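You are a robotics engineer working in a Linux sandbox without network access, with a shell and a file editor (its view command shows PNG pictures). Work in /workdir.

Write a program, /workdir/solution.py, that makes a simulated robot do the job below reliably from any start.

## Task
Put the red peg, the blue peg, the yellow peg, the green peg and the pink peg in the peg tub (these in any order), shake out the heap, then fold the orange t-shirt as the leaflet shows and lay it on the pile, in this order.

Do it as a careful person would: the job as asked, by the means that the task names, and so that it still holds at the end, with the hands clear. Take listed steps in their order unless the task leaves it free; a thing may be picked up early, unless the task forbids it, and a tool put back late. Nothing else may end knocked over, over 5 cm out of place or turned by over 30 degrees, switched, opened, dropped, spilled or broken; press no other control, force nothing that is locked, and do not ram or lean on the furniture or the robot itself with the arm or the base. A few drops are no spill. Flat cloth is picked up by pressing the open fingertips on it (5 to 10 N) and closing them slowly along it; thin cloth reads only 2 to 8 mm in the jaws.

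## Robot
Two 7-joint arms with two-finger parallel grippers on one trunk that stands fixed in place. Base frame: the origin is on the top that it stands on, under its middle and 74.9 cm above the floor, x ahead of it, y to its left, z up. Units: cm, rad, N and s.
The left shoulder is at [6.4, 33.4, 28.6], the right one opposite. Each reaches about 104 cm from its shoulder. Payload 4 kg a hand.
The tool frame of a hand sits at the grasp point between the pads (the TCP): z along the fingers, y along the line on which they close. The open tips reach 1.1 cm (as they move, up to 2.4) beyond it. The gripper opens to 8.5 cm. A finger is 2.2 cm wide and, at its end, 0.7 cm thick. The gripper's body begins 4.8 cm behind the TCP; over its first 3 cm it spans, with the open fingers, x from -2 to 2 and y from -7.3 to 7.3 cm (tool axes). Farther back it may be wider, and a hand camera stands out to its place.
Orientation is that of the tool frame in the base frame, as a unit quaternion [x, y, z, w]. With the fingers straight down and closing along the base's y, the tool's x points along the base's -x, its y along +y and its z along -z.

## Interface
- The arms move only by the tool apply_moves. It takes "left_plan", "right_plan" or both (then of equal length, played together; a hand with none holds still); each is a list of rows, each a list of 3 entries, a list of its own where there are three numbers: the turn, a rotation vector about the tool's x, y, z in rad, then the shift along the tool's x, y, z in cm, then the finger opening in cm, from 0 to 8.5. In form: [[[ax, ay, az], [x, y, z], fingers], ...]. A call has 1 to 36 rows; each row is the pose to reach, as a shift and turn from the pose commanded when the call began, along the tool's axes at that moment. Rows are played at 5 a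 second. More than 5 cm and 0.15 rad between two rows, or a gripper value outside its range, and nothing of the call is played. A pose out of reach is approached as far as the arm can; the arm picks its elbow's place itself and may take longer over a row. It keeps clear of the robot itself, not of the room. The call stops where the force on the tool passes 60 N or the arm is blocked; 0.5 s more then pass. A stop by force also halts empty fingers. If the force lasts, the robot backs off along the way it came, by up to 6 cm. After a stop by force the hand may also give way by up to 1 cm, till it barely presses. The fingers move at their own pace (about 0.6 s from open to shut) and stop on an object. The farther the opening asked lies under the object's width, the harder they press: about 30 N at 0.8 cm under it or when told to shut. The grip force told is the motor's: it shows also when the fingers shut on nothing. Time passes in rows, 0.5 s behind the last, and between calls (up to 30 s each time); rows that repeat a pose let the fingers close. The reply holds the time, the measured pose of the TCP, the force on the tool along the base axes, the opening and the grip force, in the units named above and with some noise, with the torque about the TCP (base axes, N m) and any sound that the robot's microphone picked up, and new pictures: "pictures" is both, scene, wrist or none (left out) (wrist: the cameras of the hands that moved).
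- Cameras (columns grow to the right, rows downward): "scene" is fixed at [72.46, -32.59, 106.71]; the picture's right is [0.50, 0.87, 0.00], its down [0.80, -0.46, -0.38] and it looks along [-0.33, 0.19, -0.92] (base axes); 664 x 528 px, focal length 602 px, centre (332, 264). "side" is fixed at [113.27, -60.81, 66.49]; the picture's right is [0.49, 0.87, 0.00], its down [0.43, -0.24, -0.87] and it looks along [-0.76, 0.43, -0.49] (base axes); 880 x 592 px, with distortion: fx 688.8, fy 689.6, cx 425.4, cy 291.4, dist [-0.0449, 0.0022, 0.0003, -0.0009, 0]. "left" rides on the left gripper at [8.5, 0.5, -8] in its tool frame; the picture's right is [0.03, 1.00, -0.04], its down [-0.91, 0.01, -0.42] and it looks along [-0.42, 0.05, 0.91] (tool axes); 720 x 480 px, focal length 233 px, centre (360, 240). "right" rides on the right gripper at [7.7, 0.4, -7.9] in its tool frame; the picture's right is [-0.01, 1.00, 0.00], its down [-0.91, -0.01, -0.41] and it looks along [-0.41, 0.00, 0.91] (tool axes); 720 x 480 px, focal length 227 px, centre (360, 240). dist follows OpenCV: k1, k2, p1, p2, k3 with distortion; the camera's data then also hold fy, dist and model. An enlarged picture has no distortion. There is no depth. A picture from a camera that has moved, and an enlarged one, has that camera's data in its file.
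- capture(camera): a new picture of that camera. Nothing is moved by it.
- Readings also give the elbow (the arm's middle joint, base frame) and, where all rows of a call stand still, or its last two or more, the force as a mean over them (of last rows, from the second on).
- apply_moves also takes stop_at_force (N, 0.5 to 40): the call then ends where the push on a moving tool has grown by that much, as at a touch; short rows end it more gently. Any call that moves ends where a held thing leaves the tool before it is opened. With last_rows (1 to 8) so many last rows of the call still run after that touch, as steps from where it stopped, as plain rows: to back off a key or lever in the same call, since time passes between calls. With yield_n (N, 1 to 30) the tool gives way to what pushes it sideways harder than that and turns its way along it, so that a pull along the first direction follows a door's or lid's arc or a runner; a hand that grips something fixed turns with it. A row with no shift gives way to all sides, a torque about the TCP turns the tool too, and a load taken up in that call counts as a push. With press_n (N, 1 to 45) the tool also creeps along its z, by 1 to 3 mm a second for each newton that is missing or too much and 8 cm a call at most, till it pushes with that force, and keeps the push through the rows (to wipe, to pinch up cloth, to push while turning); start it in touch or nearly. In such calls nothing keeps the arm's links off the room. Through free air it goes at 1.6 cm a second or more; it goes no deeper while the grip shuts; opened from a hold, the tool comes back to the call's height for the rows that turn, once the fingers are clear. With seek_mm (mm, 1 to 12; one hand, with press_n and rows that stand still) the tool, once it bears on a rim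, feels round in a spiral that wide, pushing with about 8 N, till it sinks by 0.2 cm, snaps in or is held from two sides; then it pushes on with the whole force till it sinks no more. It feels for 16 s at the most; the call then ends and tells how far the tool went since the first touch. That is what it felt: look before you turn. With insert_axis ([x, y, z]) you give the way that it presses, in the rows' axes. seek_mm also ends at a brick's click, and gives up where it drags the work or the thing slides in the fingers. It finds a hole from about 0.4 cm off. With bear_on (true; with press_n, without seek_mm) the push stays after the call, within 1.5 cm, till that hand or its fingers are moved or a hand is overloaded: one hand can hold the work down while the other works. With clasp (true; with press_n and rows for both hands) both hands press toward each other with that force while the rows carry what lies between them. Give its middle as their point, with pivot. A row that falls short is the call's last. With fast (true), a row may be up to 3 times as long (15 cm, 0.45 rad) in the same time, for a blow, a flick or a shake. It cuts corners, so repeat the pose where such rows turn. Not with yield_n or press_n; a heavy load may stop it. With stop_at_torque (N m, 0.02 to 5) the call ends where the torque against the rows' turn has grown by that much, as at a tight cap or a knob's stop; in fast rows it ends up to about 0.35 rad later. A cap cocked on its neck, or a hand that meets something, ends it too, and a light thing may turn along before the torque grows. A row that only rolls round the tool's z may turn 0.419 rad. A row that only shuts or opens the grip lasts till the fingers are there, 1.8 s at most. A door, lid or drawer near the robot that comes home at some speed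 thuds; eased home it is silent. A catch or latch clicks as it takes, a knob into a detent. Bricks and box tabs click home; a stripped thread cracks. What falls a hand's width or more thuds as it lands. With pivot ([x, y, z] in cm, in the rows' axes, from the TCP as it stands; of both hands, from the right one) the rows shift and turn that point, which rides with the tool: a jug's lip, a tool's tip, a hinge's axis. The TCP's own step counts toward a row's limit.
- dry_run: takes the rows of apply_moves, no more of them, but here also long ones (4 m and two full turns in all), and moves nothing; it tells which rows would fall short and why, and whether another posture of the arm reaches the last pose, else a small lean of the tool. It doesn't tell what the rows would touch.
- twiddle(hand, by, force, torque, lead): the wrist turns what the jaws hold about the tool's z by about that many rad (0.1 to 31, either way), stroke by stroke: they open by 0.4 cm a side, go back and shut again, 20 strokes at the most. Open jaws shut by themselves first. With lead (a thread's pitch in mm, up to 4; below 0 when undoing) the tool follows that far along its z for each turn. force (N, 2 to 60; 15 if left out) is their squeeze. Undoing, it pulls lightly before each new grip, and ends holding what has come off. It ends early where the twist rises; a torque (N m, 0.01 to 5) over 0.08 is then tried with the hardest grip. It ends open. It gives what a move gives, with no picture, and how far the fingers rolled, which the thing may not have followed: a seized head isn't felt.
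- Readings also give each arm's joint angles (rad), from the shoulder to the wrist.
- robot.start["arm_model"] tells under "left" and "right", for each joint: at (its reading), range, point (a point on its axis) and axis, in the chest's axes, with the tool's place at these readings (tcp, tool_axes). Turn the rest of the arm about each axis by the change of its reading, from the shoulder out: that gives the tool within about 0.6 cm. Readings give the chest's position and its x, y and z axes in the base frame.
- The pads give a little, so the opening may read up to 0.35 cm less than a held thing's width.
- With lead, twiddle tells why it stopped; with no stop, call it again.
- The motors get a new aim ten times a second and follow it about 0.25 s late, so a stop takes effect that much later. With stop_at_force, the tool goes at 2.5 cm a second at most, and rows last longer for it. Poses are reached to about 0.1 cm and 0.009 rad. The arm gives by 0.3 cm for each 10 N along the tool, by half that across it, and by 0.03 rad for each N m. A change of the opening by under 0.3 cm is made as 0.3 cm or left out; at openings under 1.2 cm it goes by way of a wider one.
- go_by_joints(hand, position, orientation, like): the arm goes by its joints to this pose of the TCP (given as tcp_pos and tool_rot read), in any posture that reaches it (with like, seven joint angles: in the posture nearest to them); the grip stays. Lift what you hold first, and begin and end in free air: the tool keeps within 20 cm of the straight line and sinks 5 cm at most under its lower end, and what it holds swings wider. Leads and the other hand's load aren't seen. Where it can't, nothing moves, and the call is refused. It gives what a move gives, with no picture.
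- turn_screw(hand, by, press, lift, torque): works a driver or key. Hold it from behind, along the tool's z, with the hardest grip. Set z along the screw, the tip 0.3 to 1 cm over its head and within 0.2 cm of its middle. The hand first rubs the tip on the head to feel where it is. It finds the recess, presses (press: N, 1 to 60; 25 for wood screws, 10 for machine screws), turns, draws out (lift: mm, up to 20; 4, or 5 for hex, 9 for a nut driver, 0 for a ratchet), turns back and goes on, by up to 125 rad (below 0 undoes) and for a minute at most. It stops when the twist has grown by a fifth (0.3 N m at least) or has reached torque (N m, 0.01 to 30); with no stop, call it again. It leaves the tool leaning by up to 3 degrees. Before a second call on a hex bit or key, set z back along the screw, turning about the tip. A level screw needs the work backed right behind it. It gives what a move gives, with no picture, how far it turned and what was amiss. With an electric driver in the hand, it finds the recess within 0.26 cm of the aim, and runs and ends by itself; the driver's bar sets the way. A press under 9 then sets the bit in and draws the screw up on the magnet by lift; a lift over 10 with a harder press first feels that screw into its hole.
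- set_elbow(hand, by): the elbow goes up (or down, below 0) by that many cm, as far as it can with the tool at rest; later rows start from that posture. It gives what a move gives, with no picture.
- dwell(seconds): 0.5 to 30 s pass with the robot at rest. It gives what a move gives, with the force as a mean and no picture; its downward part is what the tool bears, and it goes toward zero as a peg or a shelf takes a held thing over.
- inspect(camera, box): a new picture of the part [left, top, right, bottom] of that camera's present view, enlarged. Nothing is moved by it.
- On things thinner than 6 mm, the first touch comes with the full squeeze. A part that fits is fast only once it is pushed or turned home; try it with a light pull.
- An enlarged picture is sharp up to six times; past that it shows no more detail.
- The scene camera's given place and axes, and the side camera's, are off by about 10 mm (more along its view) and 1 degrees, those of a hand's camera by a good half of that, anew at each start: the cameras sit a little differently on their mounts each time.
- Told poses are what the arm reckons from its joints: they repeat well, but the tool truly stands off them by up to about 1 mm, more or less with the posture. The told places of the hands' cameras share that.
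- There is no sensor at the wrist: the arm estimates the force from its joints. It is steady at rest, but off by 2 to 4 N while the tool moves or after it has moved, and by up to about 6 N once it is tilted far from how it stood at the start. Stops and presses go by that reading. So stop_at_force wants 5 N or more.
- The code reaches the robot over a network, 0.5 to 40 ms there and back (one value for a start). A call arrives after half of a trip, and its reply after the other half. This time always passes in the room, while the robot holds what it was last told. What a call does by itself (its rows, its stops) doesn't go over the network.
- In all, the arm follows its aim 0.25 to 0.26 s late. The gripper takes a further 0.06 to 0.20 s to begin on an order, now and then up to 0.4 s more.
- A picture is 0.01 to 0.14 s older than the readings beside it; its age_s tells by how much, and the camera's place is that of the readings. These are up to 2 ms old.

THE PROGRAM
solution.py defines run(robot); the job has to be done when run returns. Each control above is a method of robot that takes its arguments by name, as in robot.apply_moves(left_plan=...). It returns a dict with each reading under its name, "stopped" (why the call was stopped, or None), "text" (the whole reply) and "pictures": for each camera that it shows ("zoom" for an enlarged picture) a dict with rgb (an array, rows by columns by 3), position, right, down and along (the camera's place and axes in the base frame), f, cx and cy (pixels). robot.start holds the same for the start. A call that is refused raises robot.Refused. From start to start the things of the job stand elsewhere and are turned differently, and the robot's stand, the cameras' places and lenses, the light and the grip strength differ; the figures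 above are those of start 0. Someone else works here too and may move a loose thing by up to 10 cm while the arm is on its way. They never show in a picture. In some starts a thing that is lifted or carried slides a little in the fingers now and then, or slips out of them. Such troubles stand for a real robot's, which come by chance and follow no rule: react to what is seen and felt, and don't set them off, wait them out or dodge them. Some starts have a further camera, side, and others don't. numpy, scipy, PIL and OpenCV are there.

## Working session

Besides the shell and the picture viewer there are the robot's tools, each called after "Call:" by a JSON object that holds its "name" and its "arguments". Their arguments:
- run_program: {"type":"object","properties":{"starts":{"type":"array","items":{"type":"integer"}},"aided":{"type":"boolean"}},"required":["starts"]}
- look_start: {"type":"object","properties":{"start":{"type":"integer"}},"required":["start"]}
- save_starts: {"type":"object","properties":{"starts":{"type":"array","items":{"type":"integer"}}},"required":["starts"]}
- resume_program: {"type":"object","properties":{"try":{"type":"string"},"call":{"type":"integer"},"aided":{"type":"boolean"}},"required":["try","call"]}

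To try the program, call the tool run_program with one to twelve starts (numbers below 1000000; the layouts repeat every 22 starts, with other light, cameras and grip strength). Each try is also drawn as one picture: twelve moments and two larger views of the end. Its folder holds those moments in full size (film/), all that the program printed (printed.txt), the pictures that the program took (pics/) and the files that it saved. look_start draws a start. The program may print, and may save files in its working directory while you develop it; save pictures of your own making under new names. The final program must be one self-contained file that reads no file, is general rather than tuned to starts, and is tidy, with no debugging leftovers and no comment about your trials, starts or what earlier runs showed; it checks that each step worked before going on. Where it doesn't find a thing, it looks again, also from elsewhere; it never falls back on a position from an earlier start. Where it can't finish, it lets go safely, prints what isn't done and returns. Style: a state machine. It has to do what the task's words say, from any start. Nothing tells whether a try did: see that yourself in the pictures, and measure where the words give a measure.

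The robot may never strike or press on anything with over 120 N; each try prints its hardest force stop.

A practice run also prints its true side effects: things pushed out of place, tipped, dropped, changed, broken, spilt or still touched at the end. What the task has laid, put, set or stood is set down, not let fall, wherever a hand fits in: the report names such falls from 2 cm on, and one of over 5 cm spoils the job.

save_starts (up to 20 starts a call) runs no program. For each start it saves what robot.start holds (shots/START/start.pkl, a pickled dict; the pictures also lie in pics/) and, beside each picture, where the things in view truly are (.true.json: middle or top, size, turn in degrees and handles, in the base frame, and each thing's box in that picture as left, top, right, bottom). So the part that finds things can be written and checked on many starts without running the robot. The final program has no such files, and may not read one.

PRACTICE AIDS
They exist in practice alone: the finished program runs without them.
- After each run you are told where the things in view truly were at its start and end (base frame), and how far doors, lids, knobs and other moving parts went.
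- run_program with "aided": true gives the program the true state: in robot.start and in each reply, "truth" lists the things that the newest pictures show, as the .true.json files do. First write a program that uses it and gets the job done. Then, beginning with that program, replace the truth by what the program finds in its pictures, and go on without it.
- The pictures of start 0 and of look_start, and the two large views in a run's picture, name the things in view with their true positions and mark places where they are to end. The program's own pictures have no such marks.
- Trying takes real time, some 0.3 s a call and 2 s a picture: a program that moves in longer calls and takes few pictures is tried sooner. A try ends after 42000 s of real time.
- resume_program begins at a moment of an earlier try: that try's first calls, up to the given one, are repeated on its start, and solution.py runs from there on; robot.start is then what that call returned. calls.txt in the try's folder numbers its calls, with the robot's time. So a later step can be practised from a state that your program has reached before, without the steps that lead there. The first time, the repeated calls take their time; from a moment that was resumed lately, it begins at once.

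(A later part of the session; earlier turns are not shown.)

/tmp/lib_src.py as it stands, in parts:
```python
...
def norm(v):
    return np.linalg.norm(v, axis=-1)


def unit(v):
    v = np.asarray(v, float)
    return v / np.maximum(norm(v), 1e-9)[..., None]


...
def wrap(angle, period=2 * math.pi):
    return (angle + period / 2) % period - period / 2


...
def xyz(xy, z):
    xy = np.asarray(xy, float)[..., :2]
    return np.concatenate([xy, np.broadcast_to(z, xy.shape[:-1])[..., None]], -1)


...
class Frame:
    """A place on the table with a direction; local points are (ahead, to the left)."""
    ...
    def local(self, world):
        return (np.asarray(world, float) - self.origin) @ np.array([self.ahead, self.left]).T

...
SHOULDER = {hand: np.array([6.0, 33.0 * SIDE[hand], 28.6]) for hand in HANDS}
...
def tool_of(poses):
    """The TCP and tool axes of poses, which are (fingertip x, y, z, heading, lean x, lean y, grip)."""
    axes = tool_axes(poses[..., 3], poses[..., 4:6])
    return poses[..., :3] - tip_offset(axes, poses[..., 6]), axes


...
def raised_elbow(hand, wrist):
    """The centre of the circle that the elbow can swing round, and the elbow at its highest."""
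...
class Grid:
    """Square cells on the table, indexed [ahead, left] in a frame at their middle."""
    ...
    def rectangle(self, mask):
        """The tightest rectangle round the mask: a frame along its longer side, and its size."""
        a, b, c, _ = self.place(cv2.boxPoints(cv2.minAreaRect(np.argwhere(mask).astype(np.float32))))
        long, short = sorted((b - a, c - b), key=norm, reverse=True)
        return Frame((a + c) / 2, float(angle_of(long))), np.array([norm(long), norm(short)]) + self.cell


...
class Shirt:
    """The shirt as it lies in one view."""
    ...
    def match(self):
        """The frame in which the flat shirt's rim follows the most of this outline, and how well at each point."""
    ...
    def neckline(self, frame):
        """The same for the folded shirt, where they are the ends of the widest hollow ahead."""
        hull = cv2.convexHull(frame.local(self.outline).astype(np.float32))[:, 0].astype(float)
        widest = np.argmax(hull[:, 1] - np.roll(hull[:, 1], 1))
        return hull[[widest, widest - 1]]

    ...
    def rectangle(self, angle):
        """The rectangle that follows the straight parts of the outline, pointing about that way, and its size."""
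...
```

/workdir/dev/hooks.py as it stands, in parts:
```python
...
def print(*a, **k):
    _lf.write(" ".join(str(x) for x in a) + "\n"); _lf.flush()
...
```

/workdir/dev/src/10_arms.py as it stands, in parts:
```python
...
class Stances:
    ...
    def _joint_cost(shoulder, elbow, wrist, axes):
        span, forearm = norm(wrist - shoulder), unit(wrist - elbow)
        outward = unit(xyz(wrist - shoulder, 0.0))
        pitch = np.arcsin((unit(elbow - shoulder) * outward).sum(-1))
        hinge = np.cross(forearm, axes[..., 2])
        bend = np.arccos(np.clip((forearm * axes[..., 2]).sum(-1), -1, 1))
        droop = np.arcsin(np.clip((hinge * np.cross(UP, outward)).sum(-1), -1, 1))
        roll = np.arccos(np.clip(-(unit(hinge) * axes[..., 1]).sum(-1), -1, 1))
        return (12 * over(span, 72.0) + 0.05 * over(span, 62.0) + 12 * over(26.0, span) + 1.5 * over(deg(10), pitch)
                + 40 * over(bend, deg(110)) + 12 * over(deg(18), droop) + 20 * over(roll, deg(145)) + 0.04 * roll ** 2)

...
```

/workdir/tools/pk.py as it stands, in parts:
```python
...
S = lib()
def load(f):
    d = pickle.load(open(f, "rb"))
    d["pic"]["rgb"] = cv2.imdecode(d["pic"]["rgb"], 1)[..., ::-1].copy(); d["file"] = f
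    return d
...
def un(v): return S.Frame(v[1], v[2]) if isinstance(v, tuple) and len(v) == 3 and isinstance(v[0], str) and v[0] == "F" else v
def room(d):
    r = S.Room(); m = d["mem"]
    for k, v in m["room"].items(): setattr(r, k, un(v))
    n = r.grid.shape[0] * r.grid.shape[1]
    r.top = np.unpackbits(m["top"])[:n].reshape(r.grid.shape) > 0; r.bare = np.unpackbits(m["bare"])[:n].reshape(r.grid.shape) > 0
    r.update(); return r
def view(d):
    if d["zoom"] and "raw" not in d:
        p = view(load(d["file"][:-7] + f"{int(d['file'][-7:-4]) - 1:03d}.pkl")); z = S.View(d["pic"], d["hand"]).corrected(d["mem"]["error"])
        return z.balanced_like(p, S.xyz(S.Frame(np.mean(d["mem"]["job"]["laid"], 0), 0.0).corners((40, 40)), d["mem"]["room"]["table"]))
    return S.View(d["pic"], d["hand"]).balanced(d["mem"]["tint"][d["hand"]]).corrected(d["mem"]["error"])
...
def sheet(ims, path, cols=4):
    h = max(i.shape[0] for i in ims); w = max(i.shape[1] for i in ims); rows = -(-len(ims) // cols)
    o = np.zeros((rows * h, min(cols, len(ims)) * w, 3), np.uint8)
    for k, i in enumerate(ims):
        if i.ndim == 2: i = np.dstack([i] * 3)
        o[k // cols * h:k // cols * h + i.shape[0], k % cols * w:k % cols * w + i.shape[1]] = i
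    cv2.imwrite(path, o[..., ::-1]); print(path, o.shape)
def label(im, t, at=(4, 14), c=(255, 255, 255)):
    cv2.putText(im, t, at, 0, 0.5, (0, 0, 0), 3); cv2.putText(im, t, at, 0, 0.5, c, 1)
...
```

View /workdir/view/a.png

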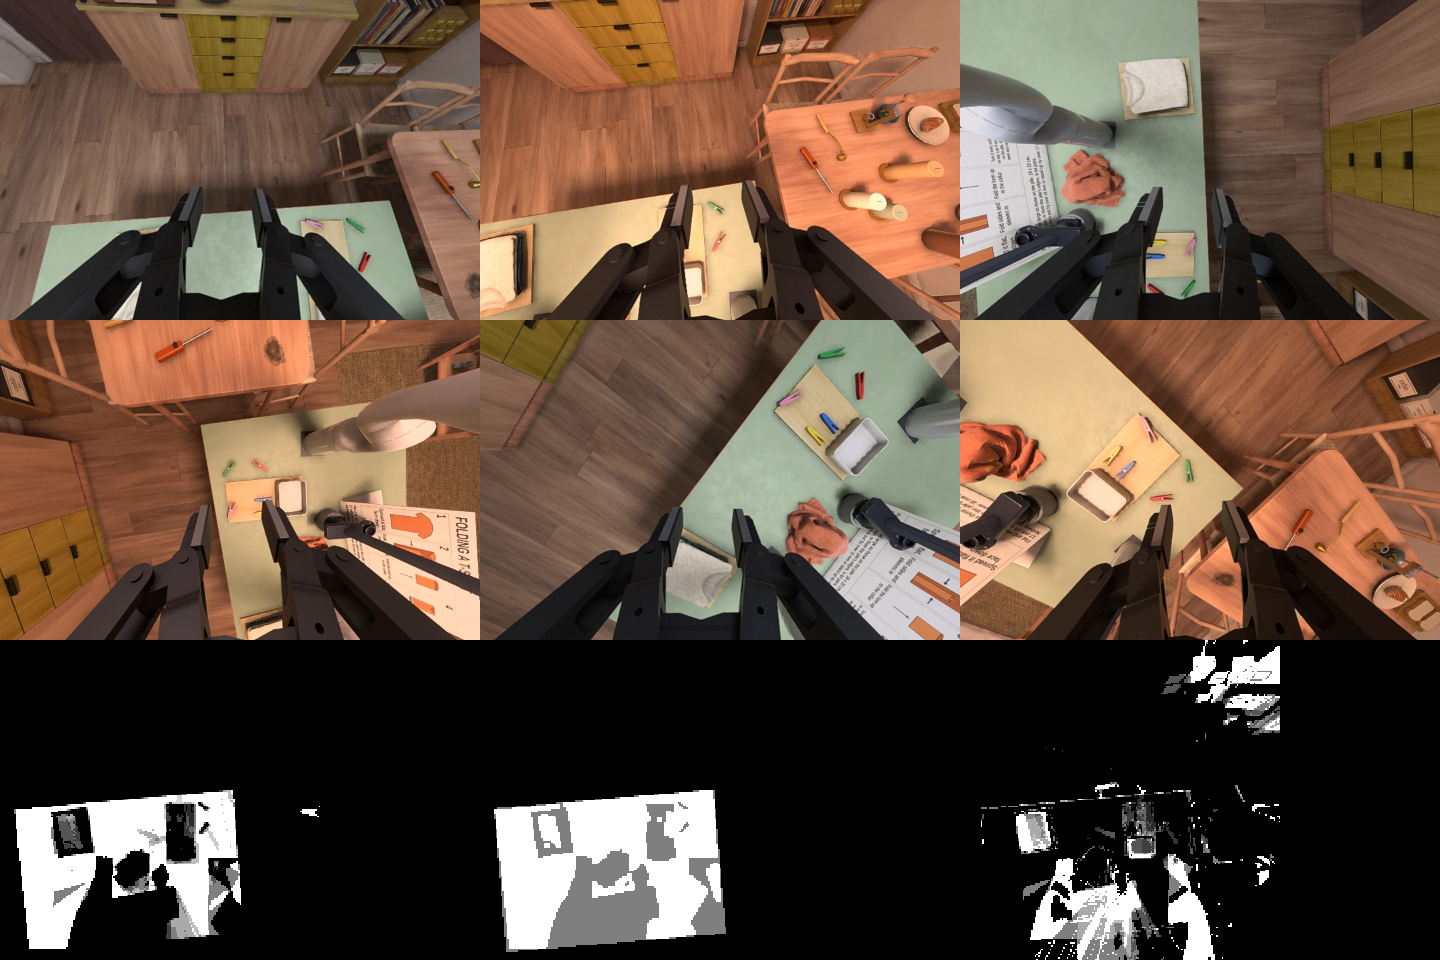

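```bash
cd /workdir && cat > tools/swjump.py <<'E'
import sys,re,math; sys.path.insert(0,'/workdir/tools')
from pk import *
pat=re.compile(r' ([LR])\[([-\d.]+),([-\d.]+),([-\d.]+)\] h(-?\d+) l\[(-?\d+),(-?\d+)\] o([\d.]+) F\S+ sw(\d+)')
def geo(h,p):
    tcp,axes=S.tool_of(p); w=tcp-S.WRIST_TO_TCP*axes[:,2]; e=S.raised_elbow(h,w)[1]; f=S.unit(w-e); hinge=np.cross(f,axes[:,2])
    out=S.unit(S.xyz(w-S.SHOULDER[h],0.0))
    return [round(math.degrees(x)) for x in (math.atan2(S.unit(hinge)@axes[:,0],-S.unit(hinge)@axes[:,1]), math.acos(f@axes[:,2]), math.asin(hinge@np.cross(S.UP,out)), math.asin(S.unit(e-S.SHOULDER[h])@out))]+[round(S.norm(w-S.SHOULDER[h]))]
n=0
for r in sys.argv[1:]:
  for d in sorted(glob.glob(f'/workdir/runs/{int(r):03d}_start*')):
    last={}; st=''
    L=open(d+'/log.txt').read().split('\n')
    for i,l in enumerate(L):
        if l.startswith('=='): st=l.split()[1]
        for m in pat.finditer(l):
            h={'L':'left','R':'right'}[m[1]]; v=list(map(float,m.groups()[1:])); p=np.array([*v[:3],*np.radians(v[3:6]),v[6]]); sw=v[7]
            raised=any('set_elb '+m[1] in x for x in L[i+1:i+4])
            if h in last and sw>18 and sw>last[h][0]+8 and not raised and st not in('survey',): print(d[14:],l.split()[0],l.split()[3],st,m[0].split(' o')[0],int(last[h][0]),'->',int(sw),'roll,bend,droop,pitch,span',geo(h,last[h][1]),geo(h,p))
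            last[h]=(sw,p)
E
python3 tools/swjump.py 37 43 46 | sed 's/roll,bend,droop,pitch,span//' | cut -c1-170; cat tools/pick.py
```

```text
037_start103 c291 apply_m4 lay_on_pile  L[66.6,10.3,6.1] h-102 l[1,-36] 13 -> 22  [-107, 81, 51, 71, 70] [-123, 58, 38, 55, 60]
037_start105 c246 apply_m29 lay_on_pile  L[21.7,49.2,29.5] h-77 l[-6,-8] 2 -> 31  [76, 33, 30, 38, 39] [-124, 85, 85, -3, 44]
037_start107 c343 apply_m32 lay_on_pile  L[18.1,54.2,28.4] h-77 l[-8,-2] 2 -> 43  [83, 41, 41, 41, 43] [-129, 80, 78, -3, 43]
037_start108 c254 apply_m13 clear_hands  L[36.2,10.1,6.2] h-180 l[0,-0] 14 -> 23  [-138, 103, 77, 14, 67] [-143, 34, 34, 29, 39]
037_start108 c438 apply_m30 lay_on_pile  L[19,51.1,28.5] h-81 l[-8,-2] 9 -> 44  [74, 33, 32, 38, 38] [-127, 81, 80, -6, 42]
037_start108 c451 apply_m28 take_back  L[25.1,10.3,5.2] h-75 l[0,0] 8 -> 27  [-108, 26, 26, 23, 32] [-25, 24, 24, 23, 31]
037_start111 c383 apply_m33 lay_on_pile  L[17.4,50.2,29.4] h-74 l[-15,-5] 5 -> 35  [86, 40, 40, 40, 42] [-118, 88, 83, -2, 44]
043_start124 c227 apply_m28 lay_on_pile  L[20.4,46.5,29.5] h-61 l[-14,-8] 7 -> 36  [71, 37, 37, 40, 40] [-99, 90, 87, -2, 44]
043_start127 c228 apply_m27 lay_on_pile  L[21.8,49.6,29.7] h-79 l[-8,-1] 6 -> 35  [65, 34, 34, 38, 39] [-118, 83, 82, -5, 44]
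046_start140 c177 apply_m4 fold_hem  L[44.1,8.9,0.4] h-166 l[19,5] 8 -> 43  [-65, 25, 13, 33, 38] [-71, 20, 11, 40, 39]
"""tools/pick.py RUN start:call ... -> larger top views"""
import sys; sys.path.insert(0,'/workdir/tools')
from pk import *
run=int(sys.argv[1]); ims=[]; C=float(os.environ.get('C',0.125)); Z=float(os.environ.get('Z',56))
for a in sys.argv[2:]:
    p=list(map(int,a.split(':'))); r,s,c=([run]+p)[-3:]
    d=load(f"/workdir/runs/{r:03d}_start{s}/p{c:03d}.pkl"); t=d['truth'].get('orange t-shirt')
    im,px=ortho(d,t['centre'] if t else np.mean(d['mem']['job']['laid'],0),(Z,Z),C,t['centre'][2] if t else 0.3)
    label(im,f"{a} {d['state']} "+(f"open {t['lies_open']} top {t['top_z']-d['mem']['room']['table']:.1f}" if t else '')); ims.append(im)
sheet(ims,'/workdir/view/a.png',int(os.environ.get('N',4)))
```

```bash
cd /workdir && sed -i 's/12 \* over(deg(18), droop)/20 * over(deg(18), droop)/' dev/src/10_arms.py && N=4 python3 tools/pick.py 46 140:155 140:165 140:175 140:186 2>&1 | tail -1; sed -n '1,/^class Places/p' dev/src/30_shirt.py
```

```text
/workdir/view/a.png (448, 1792, 3)
# ---------------------------------------------------------------- the shirt

# The flat shirt in its own frame: from the middle of the hem toward the collar, and to the left.
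HEM, ARMPIT, LOWER_CUFF, CUFF, SHOULDER_TIP, NECK = (
    np.array(p) for p in ((0, 15.6), (25.3, 15.6), (24.2, 18.3), (33.3, 23.0), (37.8, 15.4), (41.8, 5.4)))
MIRROR = np.array([1.0, -1.0])
HALF_OUTLINE = np.array([HEM, ARMPIT, LOWER_CUFF, CUFF, SHOULDER_TIP, (39.8, 9.0), NECK, (40.3, 2.0)])
OUTLINE = np.concatenate([HALF_OUTLINE, HALF_OUTLINE[::-1] * MIRROR])
BODY = np.array([HEM, SHOULDER_TIP, SHOULDER_TIP * MIRROR, HEM * MIRROR])
DIAGONAL = 51.0


def walk(polygon, step):
    """Points at even steps round a polygon, and the way inward from each."""
    closed = np.r_[polygon, polygon[:1]]
    gone = np.r_[0, np.cumsum(norm(np.diff(closed, axis=0)))]
    points = np.stack([np.interp(np.arange(0, gone[-1], step), gone, c) for c in closed.T], -1)
    forward = unit(np.roll(points, -1, 0) - np.roll(points, 1, 0))
    return points, across(forward) * np.sign((across(points) * forward).sum())


RIM, RIM_INWARD = walk(OUTLINE, 1.0)
RIM_HEM = RIM[:, 0] < 0.1
RIM_STITCHED = RIM_HEM | (np.abs(RIM[:, 1]) > LOWER_CUFF[1]) & (RIM[:, 0] < CUFF[0])


@dataclass
class Spot:
    """A place to pinch the cloth, and the way into the cloth from there."""
    at: np.ndarray
    inward: np.ndarray
    opening: float = 4.2
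    slack: float = deg(90)
    thickness: float = 0.0      # how high the pressed cloth holds the fingers
    scoop: float = 0.0          # how far the hand leans for the outer finger to get under a thick edge
    least: float = 0.0          # how thick the pinch has to be to hold all layers

    @property
    def bite(self):
        """Where the fingers meet."""
        return self.at + 0.3 * self.opening * self.inward


class Shirt:
    """The shirt as it lies in one view."""

    def __init__(self, view, room, grid, height=0.5):
        self.grid = grid
        self.tones = view.sample(xyz(grid.xy, room.table + height))
        allowed = room.grid.at((room.heights <= FULL_PILE_TOP) & (room.inland > -0.5), grid.xy)
        if room.leaflet:
            allowed &= ~grid.box(room.leaflet, np.subtract(LEAFLET, 3))
        eye, above = view.position[:2], view.position[2] - room.table
        maybe_floor = room.grid.at(room.inland < 0.5, eye + (grid.xy - eye) * above / (above - height))
        orange = grid.opened(orange_cells(grid, redness(self.tones) * allowed * (1 - 0.21 * maybe_floor)), 0.3)
        parts = grid.blobs(grid.closed(orange, 0.5), 60)
        self.found = bool(parts)
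        if self.found:
            redder, bluer, lighter = cv2.split(self.tones - np.nanmedian(self.tones[parts[0]], 0))
            yellow = (redder < -0.15) & (bluer < -0.12) & (lighter > 0.2) & (self.tones[..., 1] < -0.18)
            self.sun = yellow & allowed & grid.closed(parts[0], 4.0)
            self.mask = ndimage.binary_fill_holes(grid.blobs(grid.closed(parts[0] | self.sun, 0.5), 60)[0])
            self.points, self.face_up = grid.xy[self.mask], grid.area(self.sun) > 3
            self.centre, self.area = self.points.mean(0), grid.area(self.mask)
            edge = cv2.findContours(self.mask.astype(np.uint8), cv2.RETR_EXTERNAL, cv2.CHAIN_APPROX_NONE)[0][0]
            self.outline = grid.place(edge[:, 0, ::-1])

    def stitching(self, points, inward):
        """How clearly a line of stitches runs beside the outline at each of its points, from 0 to 1."""
        depths, beside = np.arange(0.5, 2.5, 0.1), np.arange(-1.5, 1.6, 0.25)
        patch = points[:, None, None] + depths[:, None, None] * inward[:, None, None] + beside[:, None] * across(inward)[:, None, None]
        light = ndimage.uniform_filter1d(np.nan_to_num(self.grid.at(self.tones[..., 2], patch)).mean(2), 3, 0, mode="wrap")
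        groove = np.minimum(light[:, :-8], light[:, 8:]) - light[:, 4:-4]
        return np.clip((groove.max(1) - 0.025) / 0.035, 0, 1) * (np.ptp(light, axis=1) < 0.22)

    def match(self):
        """The frame in which the flat shirt's rim follows the most of this outline, and how well at each point."""
        points, inward = walk(ndimage.gaussian_filter1d(self.outline, 3, 0, mode="wrap"), 1.0)
        stitched, grid = self.stitching(points, inward), Grid(Frame(self.centre, 0.0), (90, 90), 0.5)
        nearest = cKDTree(points).query(grid.xy)[1]
        angle = (angle_of(inward[::3])[:, None] - angle_of(RIM_INWARD)).ravel()

        def turned(local):
            return local[..., :1] * along(angle)[:, None] + local[..., 1:] * across(along(angle))[:, None]

        origin = np.repeat(points[::3], len(RIM), 0) - turned(np.tile(RIM, (len(points[::3]), 1))[:, None])[:, 0]
        for spread, count in ((1.5, 300), (1.2, 100), (1.0, 30), (0.9, 10), (0.9, 1)):
            arm = turned(RIM)
            near = grid.at(nearest, origin[:, None] + arm)
            gap = points[near] - origin[:, None] - arm
            follows = np.exp(-0.5 * (norm(gap) / spread) ** 2) * over((inward[near] * turned(RIM_INWARD)).sum(-1)) ** 4
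            astray = norm(origin + 21 * along(angle) - self.centre)
            score = (follows * np.where(RIM_STITCHED, 0.5 + 1.5 * stitched[near], 1 - 0.6 * stitched[near])).sum(1) - astray
            best = np.argsort(-score)[:count]
            normal, weight = inward[near[best]], follows[best]
            slopes = np.dstack([normal, (across(arm[best]) * normal).sum(-1)])
            step = np.linalg.solve(np.einsum("hn,hni,hnj->hij", weight, slopes, slopes) + np.eye(3),
                                   np.einsum("hn,hni->hi", weight * (gap[best] * normal).sum(-1), slopes)[..., None])[..., 0]
            origin, angle = origin[best] + step[:, :2], angle[best] + step[:, 2]
        return Frame(origin[0], float(angle[0])), weight[0]

    def spot(self, point, inset=1.6):
        """A pinch a little way in from a point of the outline."""
        inward = unit(self.points[norm(self.points - point) < 5].mean(0) - point)
        return Spot(point + inset * inward, inward)

    def farthest(self, point):
        return self.outline[np.argmax(norm(self.outline - point))]

    def nearest(self, point):
        return self.outline[np.argmin(norm(self.outline - point))]

    def collar(self, frame):
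        """The two tips of the collar, in the shirt's frame."""
        local = frame.local(self.outline)
        return np.array([local[np.argmax(local[:, 0] - 0.05 * (local[:, 1] - side * NECK[1]) ** 2)] for side in (1, -1)])

    def neckline(self, frame):
        """The same for the folded shirt, where they are the ends of the widest hollow ahead."""
        hull = cv2.convexHull(frame.local(self.outline).astype(np.float32))[:, 0].astype(float)
        widest = np.argmax(hull[:, 1] - np.roll(hull[:, 1], 1))
        return hull[[widest, widest - 1]]

    def sleeves(self, frame):
        """How far the shorter sleeve stands out from the body."""
        local = frame.local(self.outline)
        left = local[local[:, 0] > LOWER_CUFF[0], 1]
        return min(left.max(initial=0.0), -left.min(initial=0.0)) - ARMPIT[1]

    def covers(self, frame, ahead, left):
        """The share of a stretch of a frame that lies under the cloth."""
        return self.grid.at(self.mask, frame.world(list(itertools.product(range(*ahead), range(*left))))).mean()

    def outermost(self, direction):
        return self.outline[np.argmax(self.outline @ direction)]

    def corners(self, frame, angle):
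        """The outermost points at that angle to the left and to the right of a frame's direction."""
        return np.array([self.outermost(along(frame.angle + side * angle)) for side in (1, -1)])

    def edge(self, start, direction):
        """Where the cloth ends on the way from a point within it."""
        ray = start + np.arange(0, 40, 0.1)[:, None] * direction
        return ray[np.argmin(self.grid.at(self.mask, ray))]

    def rear_corner(self, frame, side):
        """The point of the edge behind a frame that lies a finger's width in from its left (1) or right (-1) end."""
        rear = frame.local(self.edge(frame.origin, -frame.ahead))[0]
        half = side * frame.local(self.edge(frame.world((rear + 3.5, 0)), side * frame.left))[1]
        return self.edge(frame.world((rear + 3.5, side * np.clip(half - 1.7, 5.8, 7.6))), -frame.ahead)

    def rectangle(self, angle):
        """The rectangle that follows the straight parts of the outline, pointing about that way, and its size."""
        frame = Frame(self.centre, angle + wrap(self.grid.rectangle(self.mask)[0].angle - angle, math.pi / 2))
        for _ in range(2):
            spans = np.linspace(-0.33, 0.33, 9)[:, None] * np.ptp(frame.local(self.outline), axis=0)
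            left, right = (frame.local([self.edge(frame.world((v, 0)), s * frame.left) for v in spans[:, 0]]) for s in (1, -1))
            top, bottom = (frame.local([self.edge(frame.world((0, u)), s * frame.ahead) for u in spans[:, 1]]) for s in (1, -1))
            high, low = np.array([top[:, 0].max(), left[:, 1].mean()]), np.array([bottom[:, 0].mean(), right[:, 1].mean()])
            frame = Frame(frame.world((high + low) / 2), frame.angle + np.polyfit(*(left + right).T, 1)[0])
        return frame, high - low

    def sticks_out(self, frame, size):
        """How far the cloth stands out beyond a rectangle."""
        return (np.abs(frame.local(self.outline)) - size / 2).max()


class Places:
```

View /workdir/view/a.png

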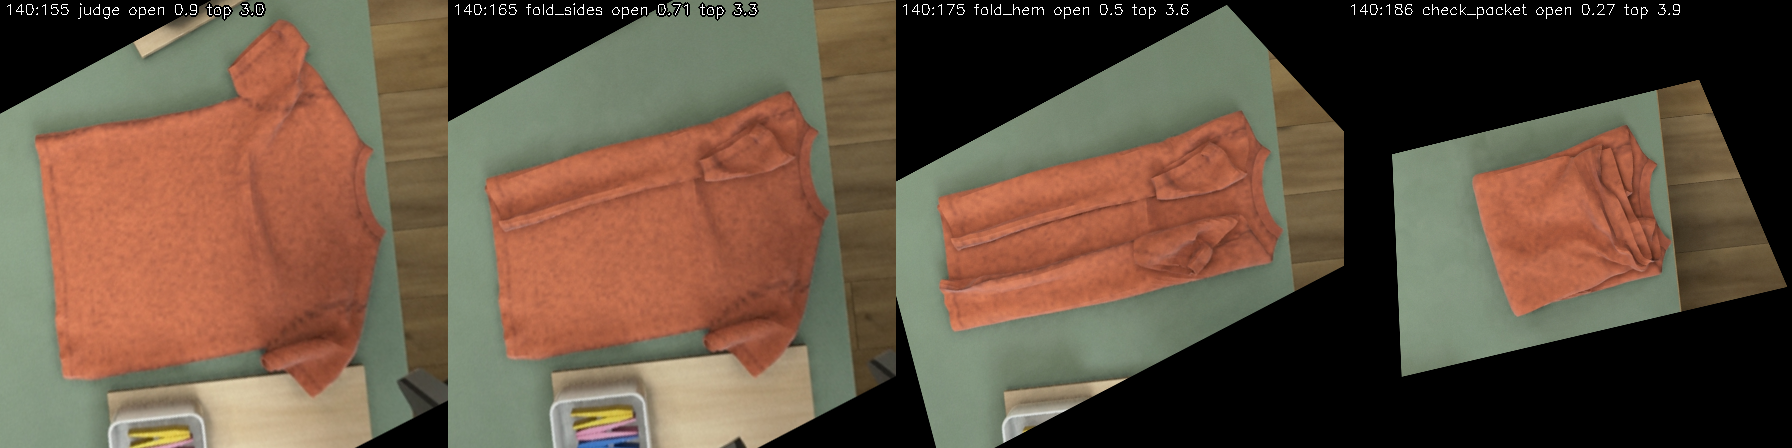

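```bash
cd /workdir && Z=34 C=0.085 N=4 python3 tools/pick.py 46 140:221 140:243 140:267 140:277 137:252 141:251 138:269 134:238 | tail -1
```

```text
/workdir/view/a.png (800, 1600, 3)
```

View /workdir/view/a.png

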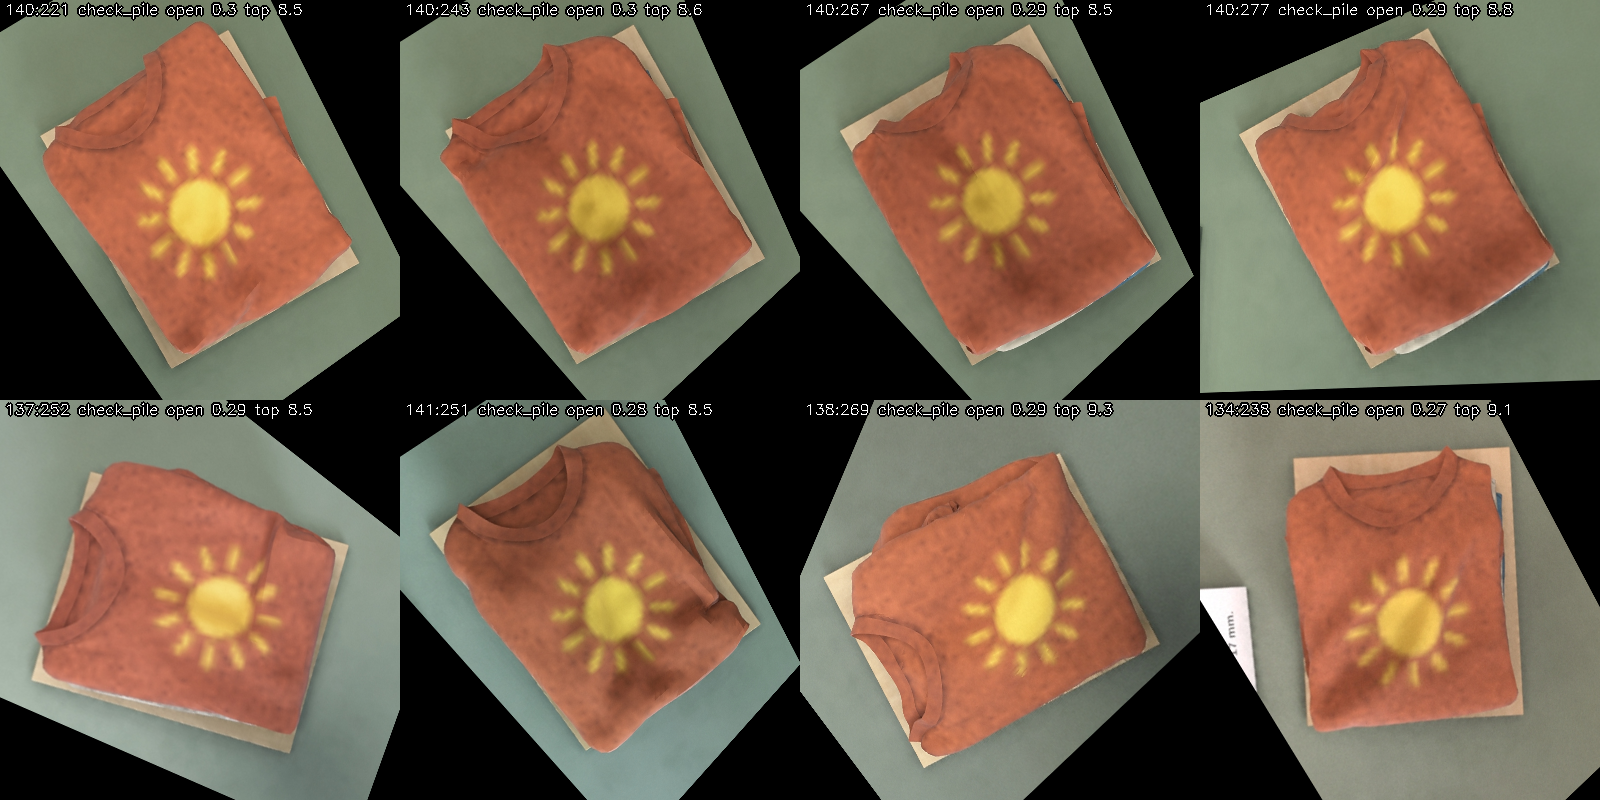

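```bash
cd /workdir && cat tools/fan.py | cut -c1-240; python3 tools/fan.py 43 46 | cut -c1-170
```

```text
import sys,math,re; sys.path.insert(0,'/workdir/tools')
from pk import *
X=[];names=[]
def hands(l): return [(np.array(eval(q[2])),float(q[3]),np.array(eval(q[4])),float(q[5]),eval(q[6])) for q in re.finditer(r'([LR])\[([^\]]+)\] h(\S+) l\[([^\]]+)\] o(\S+) F\[([^\]]+)\]',l)]
def shirt_of(d,h): return S.Shirt(view(d),room(d),S.Grid(S.Frame(np.mean(d['mem']['job']['laid'],0),0.0),(64,64),0.125),h)
def tr(d):
    t=d['truth']['orange t-shirt']; return np.array([t['neck'][:2],np.mean(t['own_corners'][:2],0)[:2]])
for run in map(int,sys.argv[1:]):
  for s in sorted(int(d.split('start')[1]) for d in glob.glob(f'/workdir/runs/{run:03d}_start*')):
    txt=open(f'/workdir/runs/{run:03d}_start{s}/log.txt').read().split('\n')
    before=strip=None; L={int(m[1]):l for l in txt if (m:=re.match(r'   c(\d+) ',l))}
    M={int(m[1]):{k:float(v) for k,v in re.findall(r'(\w+)=(\S+)',l)} for l in txt if (m:=re.match(r'   M c(\d+) check_pile',l))}
    for f in files(run,s):
        d=pickle.load(open(f,'rb')); n=int(f[-7:-4])
        if not d['zoom']: continue
        if d['state']=='judge': flat=f
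        if d['state']=='fold_hem': strip=f; first=None
        if d['state']=='check_packet' and strip and not first: first=n
        if d['state']=='lay_on_pile': before=f
        if d['state']=='check_pile' and before and n in M:
            d0,d1=load(strip),load(before); n0=int(before[-7:-4]); before=None; m=M[n]
            s0,s1=shirt_of(d0,0.5),shirt_of(d1,0.8)
            f0,z0=s0.rectangle(un(d0['mem']['job']['frame']).angle); f1,z1=s1.rectangle(f0.angle)
            R=[h for k in range(n0,n) if len(h:=hands(L.get(k,'')))==2 and max(h[0][3],h[1][3])<2.5]
            hi=[i for i,h in enumerate(R) if h[0][0][2]>20]
            if not hi or m['edges']>5: continue
            a,b=R[hi[0]-1],R[-1]; p=un(d['mem']['room']['pile'])
            def bite(h,ahead):
                v=S.across(S.unit((h[0][0]-h[1][0])[:2])); v*=np.sign(v@ahead); return S.Frame((h[0][0]+h[1][0])[:2]/2,float(S.angle_of(v)))
            A,B=bite(a,f1.ahead),bite(b,p.ahead)
            us=np.linspace(-6,6,9)
            sl=lambda sh,v0: -math.degrees(np.polyfit(us,[f0.local(sh.edge(f0.world((v0,u)),-f0.ahead))[0] for u in us],1)[0])
            T0,T1,T2=f0.local(tr(d0)),f0.local(tr(d1)),B.local(tr(d))*[1,-1]; TA=A.local(tr(d1))
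            row=dict(fan=T2[1,1]-T2[0,1]-(T0[1,1]-T0[0,1]), neck=T2[0,1], hem=T2[1,1]-T0[1,1], dneck=T2[0,1]-TA[0,1], dhem=T2[1,1]-TA[1,1], crease=sl(s1,10),
                     hem0=sl(s0,-10), bite=math.degrees(S.wrap(A.angle-f0.angle)), nmov=T1[0,1]-T0[0,1], hmov=T1[1,1]-T0[1,1], n0=T0[0,1], rect=math.degrees(S.wrap(f1.angle-f0.angle)),
                     roll=-float(np.mean([np.dot(x[2],p.left) for x in b])), roll0=float(np.mean([np.dot(x[2],f1.left) for x in a])), rot=math.degrees(S.wrap(p.angle+math.pi-f1.angle)), come=-p.local(f1.origin)[1])
            dj=pickle.load(open(flat,'rb')); oc=lambda d: f0.local(np.array(d['truth']['orange t-shirt']['own_corners'])[:2,:2]); c0,c1,c2=oc(dj),oc(d0),oc(d1); o=np.argsort(-c0[:,1]); c0,c1,c2=c0[o],c1[o],c2[o]; nj=f0.local(tr(dj))
            for k in ('rot','come','dhem'): row.pop(k)
            row.update(shear0=c0[1,0]-c0[0,0], axis=math.degrees(S.angle_of(nj[0]-nj[1])), dvL=c1[0,0]-c0[0,0], dvR=c1[1,0]-c0[1,0], shear=c1[1,0]-c1[0,0], shear2=c2[1,0]-c2[0,0])
            X.append(list(row.values()))
            print(f"{run}:{s}:{strip[-7:-4]}:{first}:{n}".ljust(20)," ".join(f"{v:6.1f}" for k,v in row.items()))
X=np.array(X); K=list(row); C=np.corrcoef(X.T); print(len(X))
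print(" "*20," ".join(f"{k:>6}" for k in K))
for nm,r in (("mean",X.mean(0)),("sd",X.std(0)),*zip(K[:6],C)): print(f"{nm:20}"," ".join(f"{v:6.2f}" for v in r))
pickle.dump((K,X),open('/tmp/fan.pkl','wb'))
43:112:218:228:262     -0.3   -0.0   -1.0   -1.2   -0.7   -1.8   -0.9    0.3    0.2    0.7    1.3    7.0    5.7   -0.7   -0.4    0.3   -1.0   -1.9    1.9
43:114:190:200:228     -2.7    1.7   -0.9    0.2   -0.9   -2.5    0.3    0.7   -0.7   -0.1    4.7   17.6   12.5   -2.0    0.0   -0.3    0.3   -1.5    0.4
43:116:192:202:229      2.6    1.5    3.6    0.8    1.6   -3.1    0.7    0.1    1.1    0.5    0.8   16.5   -6.0   -0.7    1.6   -0.0   -0.6   -1.3    1.3
43:118:169:179:209      0.6   -0.7   -0.9   -0.8   -0.5   -4.5    1.0    0.0    0.2    0.9    0.4   19.8   24.4   -0.2    3.0    0.4   -0.7   -1.3    1.4
43:120:168:179:205      0.4    3.5    3.1    3.0    2.6   13.1    3.3    0.3    0.2    0.7    2.2   16.4    8.9    1.9    1.3   -0.2    0.3    2.5   -1.3
43:120:357:368:396     -0.2   -2.2   -1.5   -0.6    0.6   -0.3    0.8    0.0   -0.4   -0.8   -2.0   22.4   22.0   -0.4   -0.0   -0.4   -0.5   -0.5    0.7
43:121:172:182:207      2.2   -2.7   -0.7   -3.0    0.2   -5.7   -0.7   -0.1    0.2    0.3   -0.6   27.2   27.8   -2.0    1.7    0.6   -0.1   -2.6    2.3
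43:123:194:204:246     -1.1    2.0    0.3   -0.6   -4.1   -3.8   -2.9    0.1   -0.1    0.7    1.8   12.2    9.3   -0.7    1.1   -0.3   -0.2   -0.7   -0.7
43:124:194:207:235     -0.0   -0.7   -0.8   -0.8    0.3   -6.0    1.9    0.5    0.2    0.0    1.6    8.2   12.7   -1.5   -0.3   -0.4   -0.8   -1.9    1.8
43:125:244:254:281     -0.8    1.5    1.4    2.4    3.4   -3.2    2.4    0.2    0.4   -0.7    0.8   24.1   15.5   -1.1   -0.8   -1.0   -0.2   -0.2    1.2
43:127:206:218:237     -0.3    0.6    1.1   -0.0   -3.0   -4.1   -1.6    0.2    0.1   -0.8   -1.0   15.6   15.6   -1.5    0.0   -0.0   -0.2   -1.6   -0.0
43:129:182:192:219     -0.4    0.5    0.5    0.8    6.6   -5.6    5.2    0.2    1.0   -0.4    5.3    2.6    0.1   -2.6   -0.4   -0.5   -0.2   -2.2    5.4
43:129:333:344:373     -1.8    1.3    0.7    1.2   -1.6    4.1   -1.8    0.0   -0.8   -1.1   -1.8   15.5   15.7    0.5    0.0    0.1   -0.0    0.4   -1.1
43:131:194:204:231      1.6   -2.0   -0.3   -0.6    2.2   -3.7    1.7   -0.1   -0.1   -0.2   -2.1   -0.1    0.1   -3.2    0.4   -0.6    0.8   -1.9    2.4
46:132:291:302:336     -0.8    1.1   -0.4   -0.1   -1.9    3.8   -0.8    0.1   -0.4    0.8    0.1   21.8   22.0   -0.7    1.0    0.5    0.6   -0.6   -0.3
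46:133:270:282:312     -1.9    2.2    0.2    0.8   -0.7    7.6   -1.8    0.3   -0.2    0.1    2.5    3.3   -6.4    1.9    2.6   -0.4    0.2    2.5   -3.5
46:134:189:199:228      0.4   -1.1   -1.1   -1.2    2.5   -5.4    2.3    0.1    0.9    0.3    1.5   10.0    9.1   -1.5   -1.0    1.2   -0.3   -3.0    4.9
46:135:179:189:220      1.2   -0.0    1.1   -0.2   -0.0  -12.6    1.5   -0.1   -0.6    0.0    2.8   17.8   12.6   -3.8    0.8    0.8    0.3   -4.4    4.1
46:136:180:190:219     -0.8    0.9    0.3    1.1    4.5    9.2    3.7    0.4    0.4   -0.2    4.3   18.7   18.7    1.3    2.0    0.0    0.3    1.6   -0.7
46:137:211:221:252      1.9    0.3    2.8    1.1   -0.8   -0.7    1.6   -0.0    0.1   -0.5   -0.9   26.8   25.0   -0.7    0.5   -0.2    0.0   -0.5    0.4
46:138:219:229:257      1.3    1.4    3.4    1.0   -1.5   -3.4   -3.6    0.0    0.1   -0.7   -2.3   15.0   -6.3   -2.8   -1.4   -0.8   -0.2   -2.2    1.8
46:139:272:282:312      3.4   -0.7    2.8   -0.9   -1.8   -1.5   -0.4    0.0    0.9   -0.0   -0.2   26.4   24.8   -1.6   -1.2   -0.2    0.8   -0.6    1.1
46:140:175:186:221      0.1   -2.0   -1.5   -1.1    3.1  -11.8    3.4    0.1    0.1   -0.4    3.7   24.5   24.9   -3.9   -2.0   -0.4    0.5   -3.1    4.3
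46:141:202:212:251      0.5   -0.8    1.7    1.2   -0.7    4.3   -0.6    0.0   -0.4   -2.0   -2.7   21.7   21.9   -0.3    0.2   -0.1   -0.2   -0.3   -0.4
46:142:185:195:223      1.2    1.3    1.8    0.4   -1.7    1.7   -1.2   -0.1   -0.2    0.7    0.4   23.4   21.8    1.6    0.9   -0.8   -1.7    0.7   -0.9
46:143:188:198:229     -0.5    0.1   -0.1    1.3    3.3    3.6    3.4    0.1    0.5   -0.3    1.2   15.4   15.6    2.1   -1.1   -0.5   -0.9    1.7   -0.5
26
                        fan   neck    hem  dneck crease   hem0   bite   nmov   hmov     n0   rect   roll  roll0 shear0   axis    dvL    dvR  shear shear2
mean                   0.22   0.27   0.60   0.16   0.42  -1.24   0.65   0.12   0.11  -0.10   0.84  16.53  13.38  -0.87   0.33  -0.13  -0.14  -0.89   1.00
sd                     1.40   1.49   1.54   1.25   2.45   5.80   2.17   0.19   0.50   0.67   2.15   7.50  10.17   1.68   1.22   0.50   0.57   1.67   2.04
fan                    1.00  -0.40   0.48  -0.26  -0.02  -0.28   0.01  -0.62   0.44   0.11  -0.39   0.32   0.12  -0.28  -0.03   0.11   0.03  -0.30   0.34
neck                  -0.40   1.00   0.52   0.72  -0.15   0.52  -0.20   0.40  -0.09   0.21   0.28  -0.14  -0.42   0.48   0.25  -0.26  -0.05   0.54  -0.56
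hem                    0.48   0.52   1.00   0.59  -0.12   0.27  -0.18  -0.21   0.22  -0.13  -0.24   0.21  -0.24   0.15   0.03  -0.29   0.06   0.26  -0.24
dneck                 -0.26   0.72   0.59   1.00   0.25   0.59   0.20   0.19  -0.03  -0.31   0.06  -0.01  -0.27   0.47   0.01  -0.46   0.01   0.62  -0.44
crease                -0.02  -0.15  -0.12   0.25   1.00   0.01   0.89   0.16   0.52  -0.11   0.47  -0.20  -0.16  -0.04  -0.17  -0.11   0.08   0.02   0.44
hem0                  -0.28   0.52   0.27   0.59   0.01   1.00  -0.05   0.17  -0.13  -0.02  -0.09  -0.01  -0.03   0.86   0.36  -0.18   0.02   0.92  -0.79
```

```bash
cd /workdir && cat > tools/final.py <<'E'
"""truth at each check_pile, in the true pile frame"""
import sys,math,re; sys.path.insert(0,'/workdir/tools')
from pk import *
first=True
for run in map(int,sys.argv[1:]):
  for s in sorted(int(d.split('start')[1]) for d in glob.glob(f'/workdir/runs/{run:03d}_start*')):
    txt=open(f'/workdir/runs/{run:03d}_start{s}/log.txt').read().split('\n')
    M={int(m[1]):{k:float(v) for k,v in re.findall(r'(\w+)=(\S+)',l)} for l in txt if (m:=re.match(r'   M c(\d+) check_pile',l))}
    for n in list(M)[-1:]:
        d=pickle.load(open(f'/workdir/runs/{run:03d}_start{s}/p{n:03d}.pkl','rb')); t=d['truth']['orange t-shirt']; c=d['truth']['folded cream t-shirt']; m=M[n]
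        if first: print(t); print(c); first=False
        p=un(d['mem']['room']['pile']); P=S.Frame(np.array(c['centre'][:2]),p.angle+S.wrap(math.radians(c['yaw']+90)-p.angle,math.pi))
        print(f"{run}:{s}:{n} size {t.get('size')} seen {m['length']},{m['width']} mid {P.local(t['centre'][:2]).round(1)} seen {m['dv']:.1f},{m['du']:.1f} neck {P.local(t['neck'][:2]).round(1)} seen {m['nu']:.1f} top {t['top_z']-c['centre'][2]-1.05:.1f} pile_err {P.local(p.origin).round(1)} {math.degrees(p.angle-P.angle):.0f} ang {math.degrees(P.angle):.0f}")
E
python3 tools/final.py 43 46 | cut -c1-420
```

```text
{'name': 'orange t-shirt', 'centre': [62.5, 5.3, 6.3], 'corners': [[51.5, 12.9, 6.2], [53.0, -3.4, 6.5], [74.5, -2.7, 5.6], [72.3, 15.8, 5.4]], 'top_z': 8.8, 'own_corners': [[69.9, 10.8, 5.3], [69.2, 2.7, 5.0], [67.7, 0.3, 7.0], [66.1, 4.8, 7.3]], 'lies_open': 0.27, 'neck': [73.9, 5.0, 4.9], 'call': 262}
{'name': 'folded cream t-shirt', 'centre': [63.3, 4.8, 3.7], 'size': [18.9, 22.9, 2.1], 'yaw': -91.0, 'tilt': 0, 'foot_top_z': [2.7, 4.8], 'call': 262}
43:112:262 size None seen 22.7,18.2 mid [-0.8  0.5] seen 0.2,0.8 neck [10.6  0.4] seen 0.4 top 4.1 pile_err [-0.2  0.2] 1 ang -1
43:114:228 size None seen 21.7,19.7 mid [-0.1 -0.8] seen 0.6,-0.8 neck [10.2 -1. ] seen -1.1 top 3.8 pile_err [-0.2  0.1] 1 ang 64
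43:116:229 size None seen 23.8,19.2 mid [-1.5 -1.6] seen 0.2,-1.7 neck [10.5 -1.3] seen -1.5 top 3.5 pile_err [-0.3  0.1] 1 ang 105
43:118:209 size None seen 23.3,19.4 mid [-1.7  1. ] seen 0.0,0.8 neck [10.5  1.2] seen 0.6 top 3.5 pile_err [-0.3  0.1] 1 ang 39
43:120:416 size None seen 22.1,19.5 mid [-1.   0.7] seen 0.5,0.4 neck [9.  0.3] seen -0.1 top 3.6 pile_err [-0.4 -0. ] 1 ang 55
43:121:228 size None seen 24.2,19.4 mid [-1. -0.] seen 0.7,-0.2 neck [12.1 -0.3] seen -1.0 top 3.5 pile_err [-0.4 -0.1] 2 ang 82
43:123:246 size None seen 22.6,18.1 mid [-2.  -0.3] seen -0.7,-0.1 neck [ 9.6 -1. ] seen -0.9 top 4.0 pile_err [-0.2  0.2] 0 ang 38
43:124:235 size None seen 22.6,17.8 mid [-1.8  0.8] seen -0.5,1.1 neck [9.5 0.8] seen 0.9 top 3.4 pile_err [-0.2  0.2] 0 ang 193
43:125:303 size None seen 23.7,18.0 mid [-0.2 -0.6] seen 1.4,-0.8 neck [12.   0.4] seen 0.6 top 3.9 pile_err [0. 0.] 1 ang 116
43:127:237 size None seen 21.6,17.8 mid [-1.4  0.4] seen -0.5,-0.0 neck [ 9.  -0.4] seen -0.2 top 3.9 pile_err [-0.3  0. ] -1 ang 191
43:129:395 size None seen 23.5,18.4 mid [-0.7  0.2] seen 0.8,0.3 neck [11.7  0.4] seen -0.1 top 3.7 pile_err [-0.2  0.1] 0 ang 180
43:131:251 size None seen 23.3,17.7 mid [-1.2 -0.2] seen 0.1,-0.1 neck [10.1  0. ] seen -0.2 top 3.8 pile_err [-0.1 -0.1] 2 ang 185
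46:132:336 size None seen 22.4,18.8 mid [-1.2 -0.3] seen 0.0,-0.1 neck [ 9.8 -0.8] seen -0.6 top 3.8 pile_err [-0.5 -0.1] 0 ang 35
46:133:312 size None seen 22.3,18.1 mid [-1.4 -0.2] seen 0.3,-0.3 neck [ 9.8 -1.1] seen -1.1 top 4.4 pile_err [-0.2  0.1] -0 ang 192
46:134:238 size None seen 22.3,17.7 mid [-1.3  0.4] seen 0.1,0.2 neck [9.9 0.5] seen 0.1 top 4.2 pile_err [-0.5  0.1] 2 ang 4
46:135:220 size None seen 23.2,18.9 mid [-0.8 -0.9] seen 1.0,-0.5 neck [10.9  0. ] seen 0.8 top 4.5 pile_err [-0.6 -0.3] 0 ang 47
46:136:219 size None seen 24.5,19.0 mid [-0.9 -0.5] seen 1.0,-0.3 neck [12.  -0.5] seen -0.8 top 3.8 pile_err [-0.4 -0.1] 1 ang 44
46:137:252 size None seen 23.1,18.8 mid [-1.2 -0.9] seen 0.2,-0.7 neck [10.6  0.3] seen 0.2 top 3.5 pile_err [-0.4 -0.3] 2 ang 75
46:138:269 size None seen 22.4,19.6 mid [-1.4 -1.1] seen 0.0,-1.4 neck [10.1  0.7] seen 0.2 top 4.4 pile_err [-0.1  0.1] 1 ang 119
46:139:312 size None seen 23.3,19.4 mid [-1.2 -0.5] seen 0.4,-0.3 neck [10.6  1.3] seen 1.3 top 3.2 pile_err [-0.6 -0. ] 2 ang 73
46:140:277 size None seen 24.0,18.3 mid [1.2 0.4] seen 0.9,-0.7 neck [12.2  0.6] seen 0.9 top 3.8 pile_err [1.2 1.1] -1 ang 32
46:141:251 size None seen 23.4,18.0 mid [-1.9  0. ] seen -0.2,-0.3 neck [10.3  0.6] seen -0.4 top 3.7 pile_err [-0.5 -0.2] 2 ang 37
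46:142:223 size None seen 23.1,19.1 mid [-2.  -0.1] seen -0.6,-0.2 neck [ 9.7 -0.7] seen -1.0 top 3.5 pile_err [-0.3  0.2] 0 ang 73
46:143:229 size None seen 22.9,17.6 mid [-0.9 -0.2] seen 0.5,0.1 neck [10.8  0.3] seen 0.0 top 3.5 pile_err [-0.3 -0.1] 2 ang 53
```

```bash
cd /workdir && cat > tools/neck.py <<'E'
import sys,math,re; sys.path.insert(0,'/workdir/tools')
from pk import *
C='/tmp/neck.pkl'
if not os.path.exists(C):
  D=[]
  for f in sorted(sum((glob.glob(f'/workdir/runs/{r:03d}_start*/p[0-9]*.pkl') for r in range(32,60)),[])):
    d=pickle.load(open(f,'rb'))
    if not d['zoom'] or d['state'] not in('check_pile','straighten') or 'folded cream t-shirt' not in d['truth']: continue
    d=load(f); p=un(d['mem']['room']['pile'])
    sh=S.Shirt(view(d),room(d),S.Grid(S.Frame(p.origin,0.0),(50,50),0.125),S.PILE_TOP+1.2)
    if sh.found and sh.face_up: D.append((f[14:],sh.outline,(p.origin,p.angle),(lambda r:(r.origin,r.angle))(sh.rectangle(p.angle)[0]),np.array(d['truth']['orange t-shirt']['neck'][:2])))
  pickle.dump(D,open(C,'wb'))
E=[]; ims=[]
for f,o,p,r,n in pickle.load(open(C,'rb')):
    p=S.Frame(*p); sh=S.Shirt.__new__(S.Shirt); sh.outline=o
    t=sh.neckline(p); n=p.local(n); e=t[:,1].mean()-n[1]; E.append((e,t[0,1]-t[1,1]))
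    if abs(e)>0.8 or abs(E[-1][1]-10.3)>1.5:
        print(f,round(e,1),t.round(1).tolist(),n.round(1)); im=np.zeros((300,300,3),np.uint8); px=lambda q:(int(150-10*q[1]),int(150-10*q[0]))
        for q in p.local(o): cv2.circle(im,px(q),1,(255,140,0),-1)
        for q in t: cv2.circle(im,px(q),4,(255,255,255),1)
        cv2.circle(im,px(n),4,(0,255,0),-1); label(im,f[:-4],(30,150)); ims.append(im)
print(len(E),np.mean(E,0).round(2),np.std(E,0).round(2)); sheet(ims[:24],'/workdir/view/a.png',6)
E
python3 tools/neck.py | tail -2
```

```text
116 [0.07 9.77] [0.33 0.42]
/workdir/view/a.png (300, 1200, 3)
```

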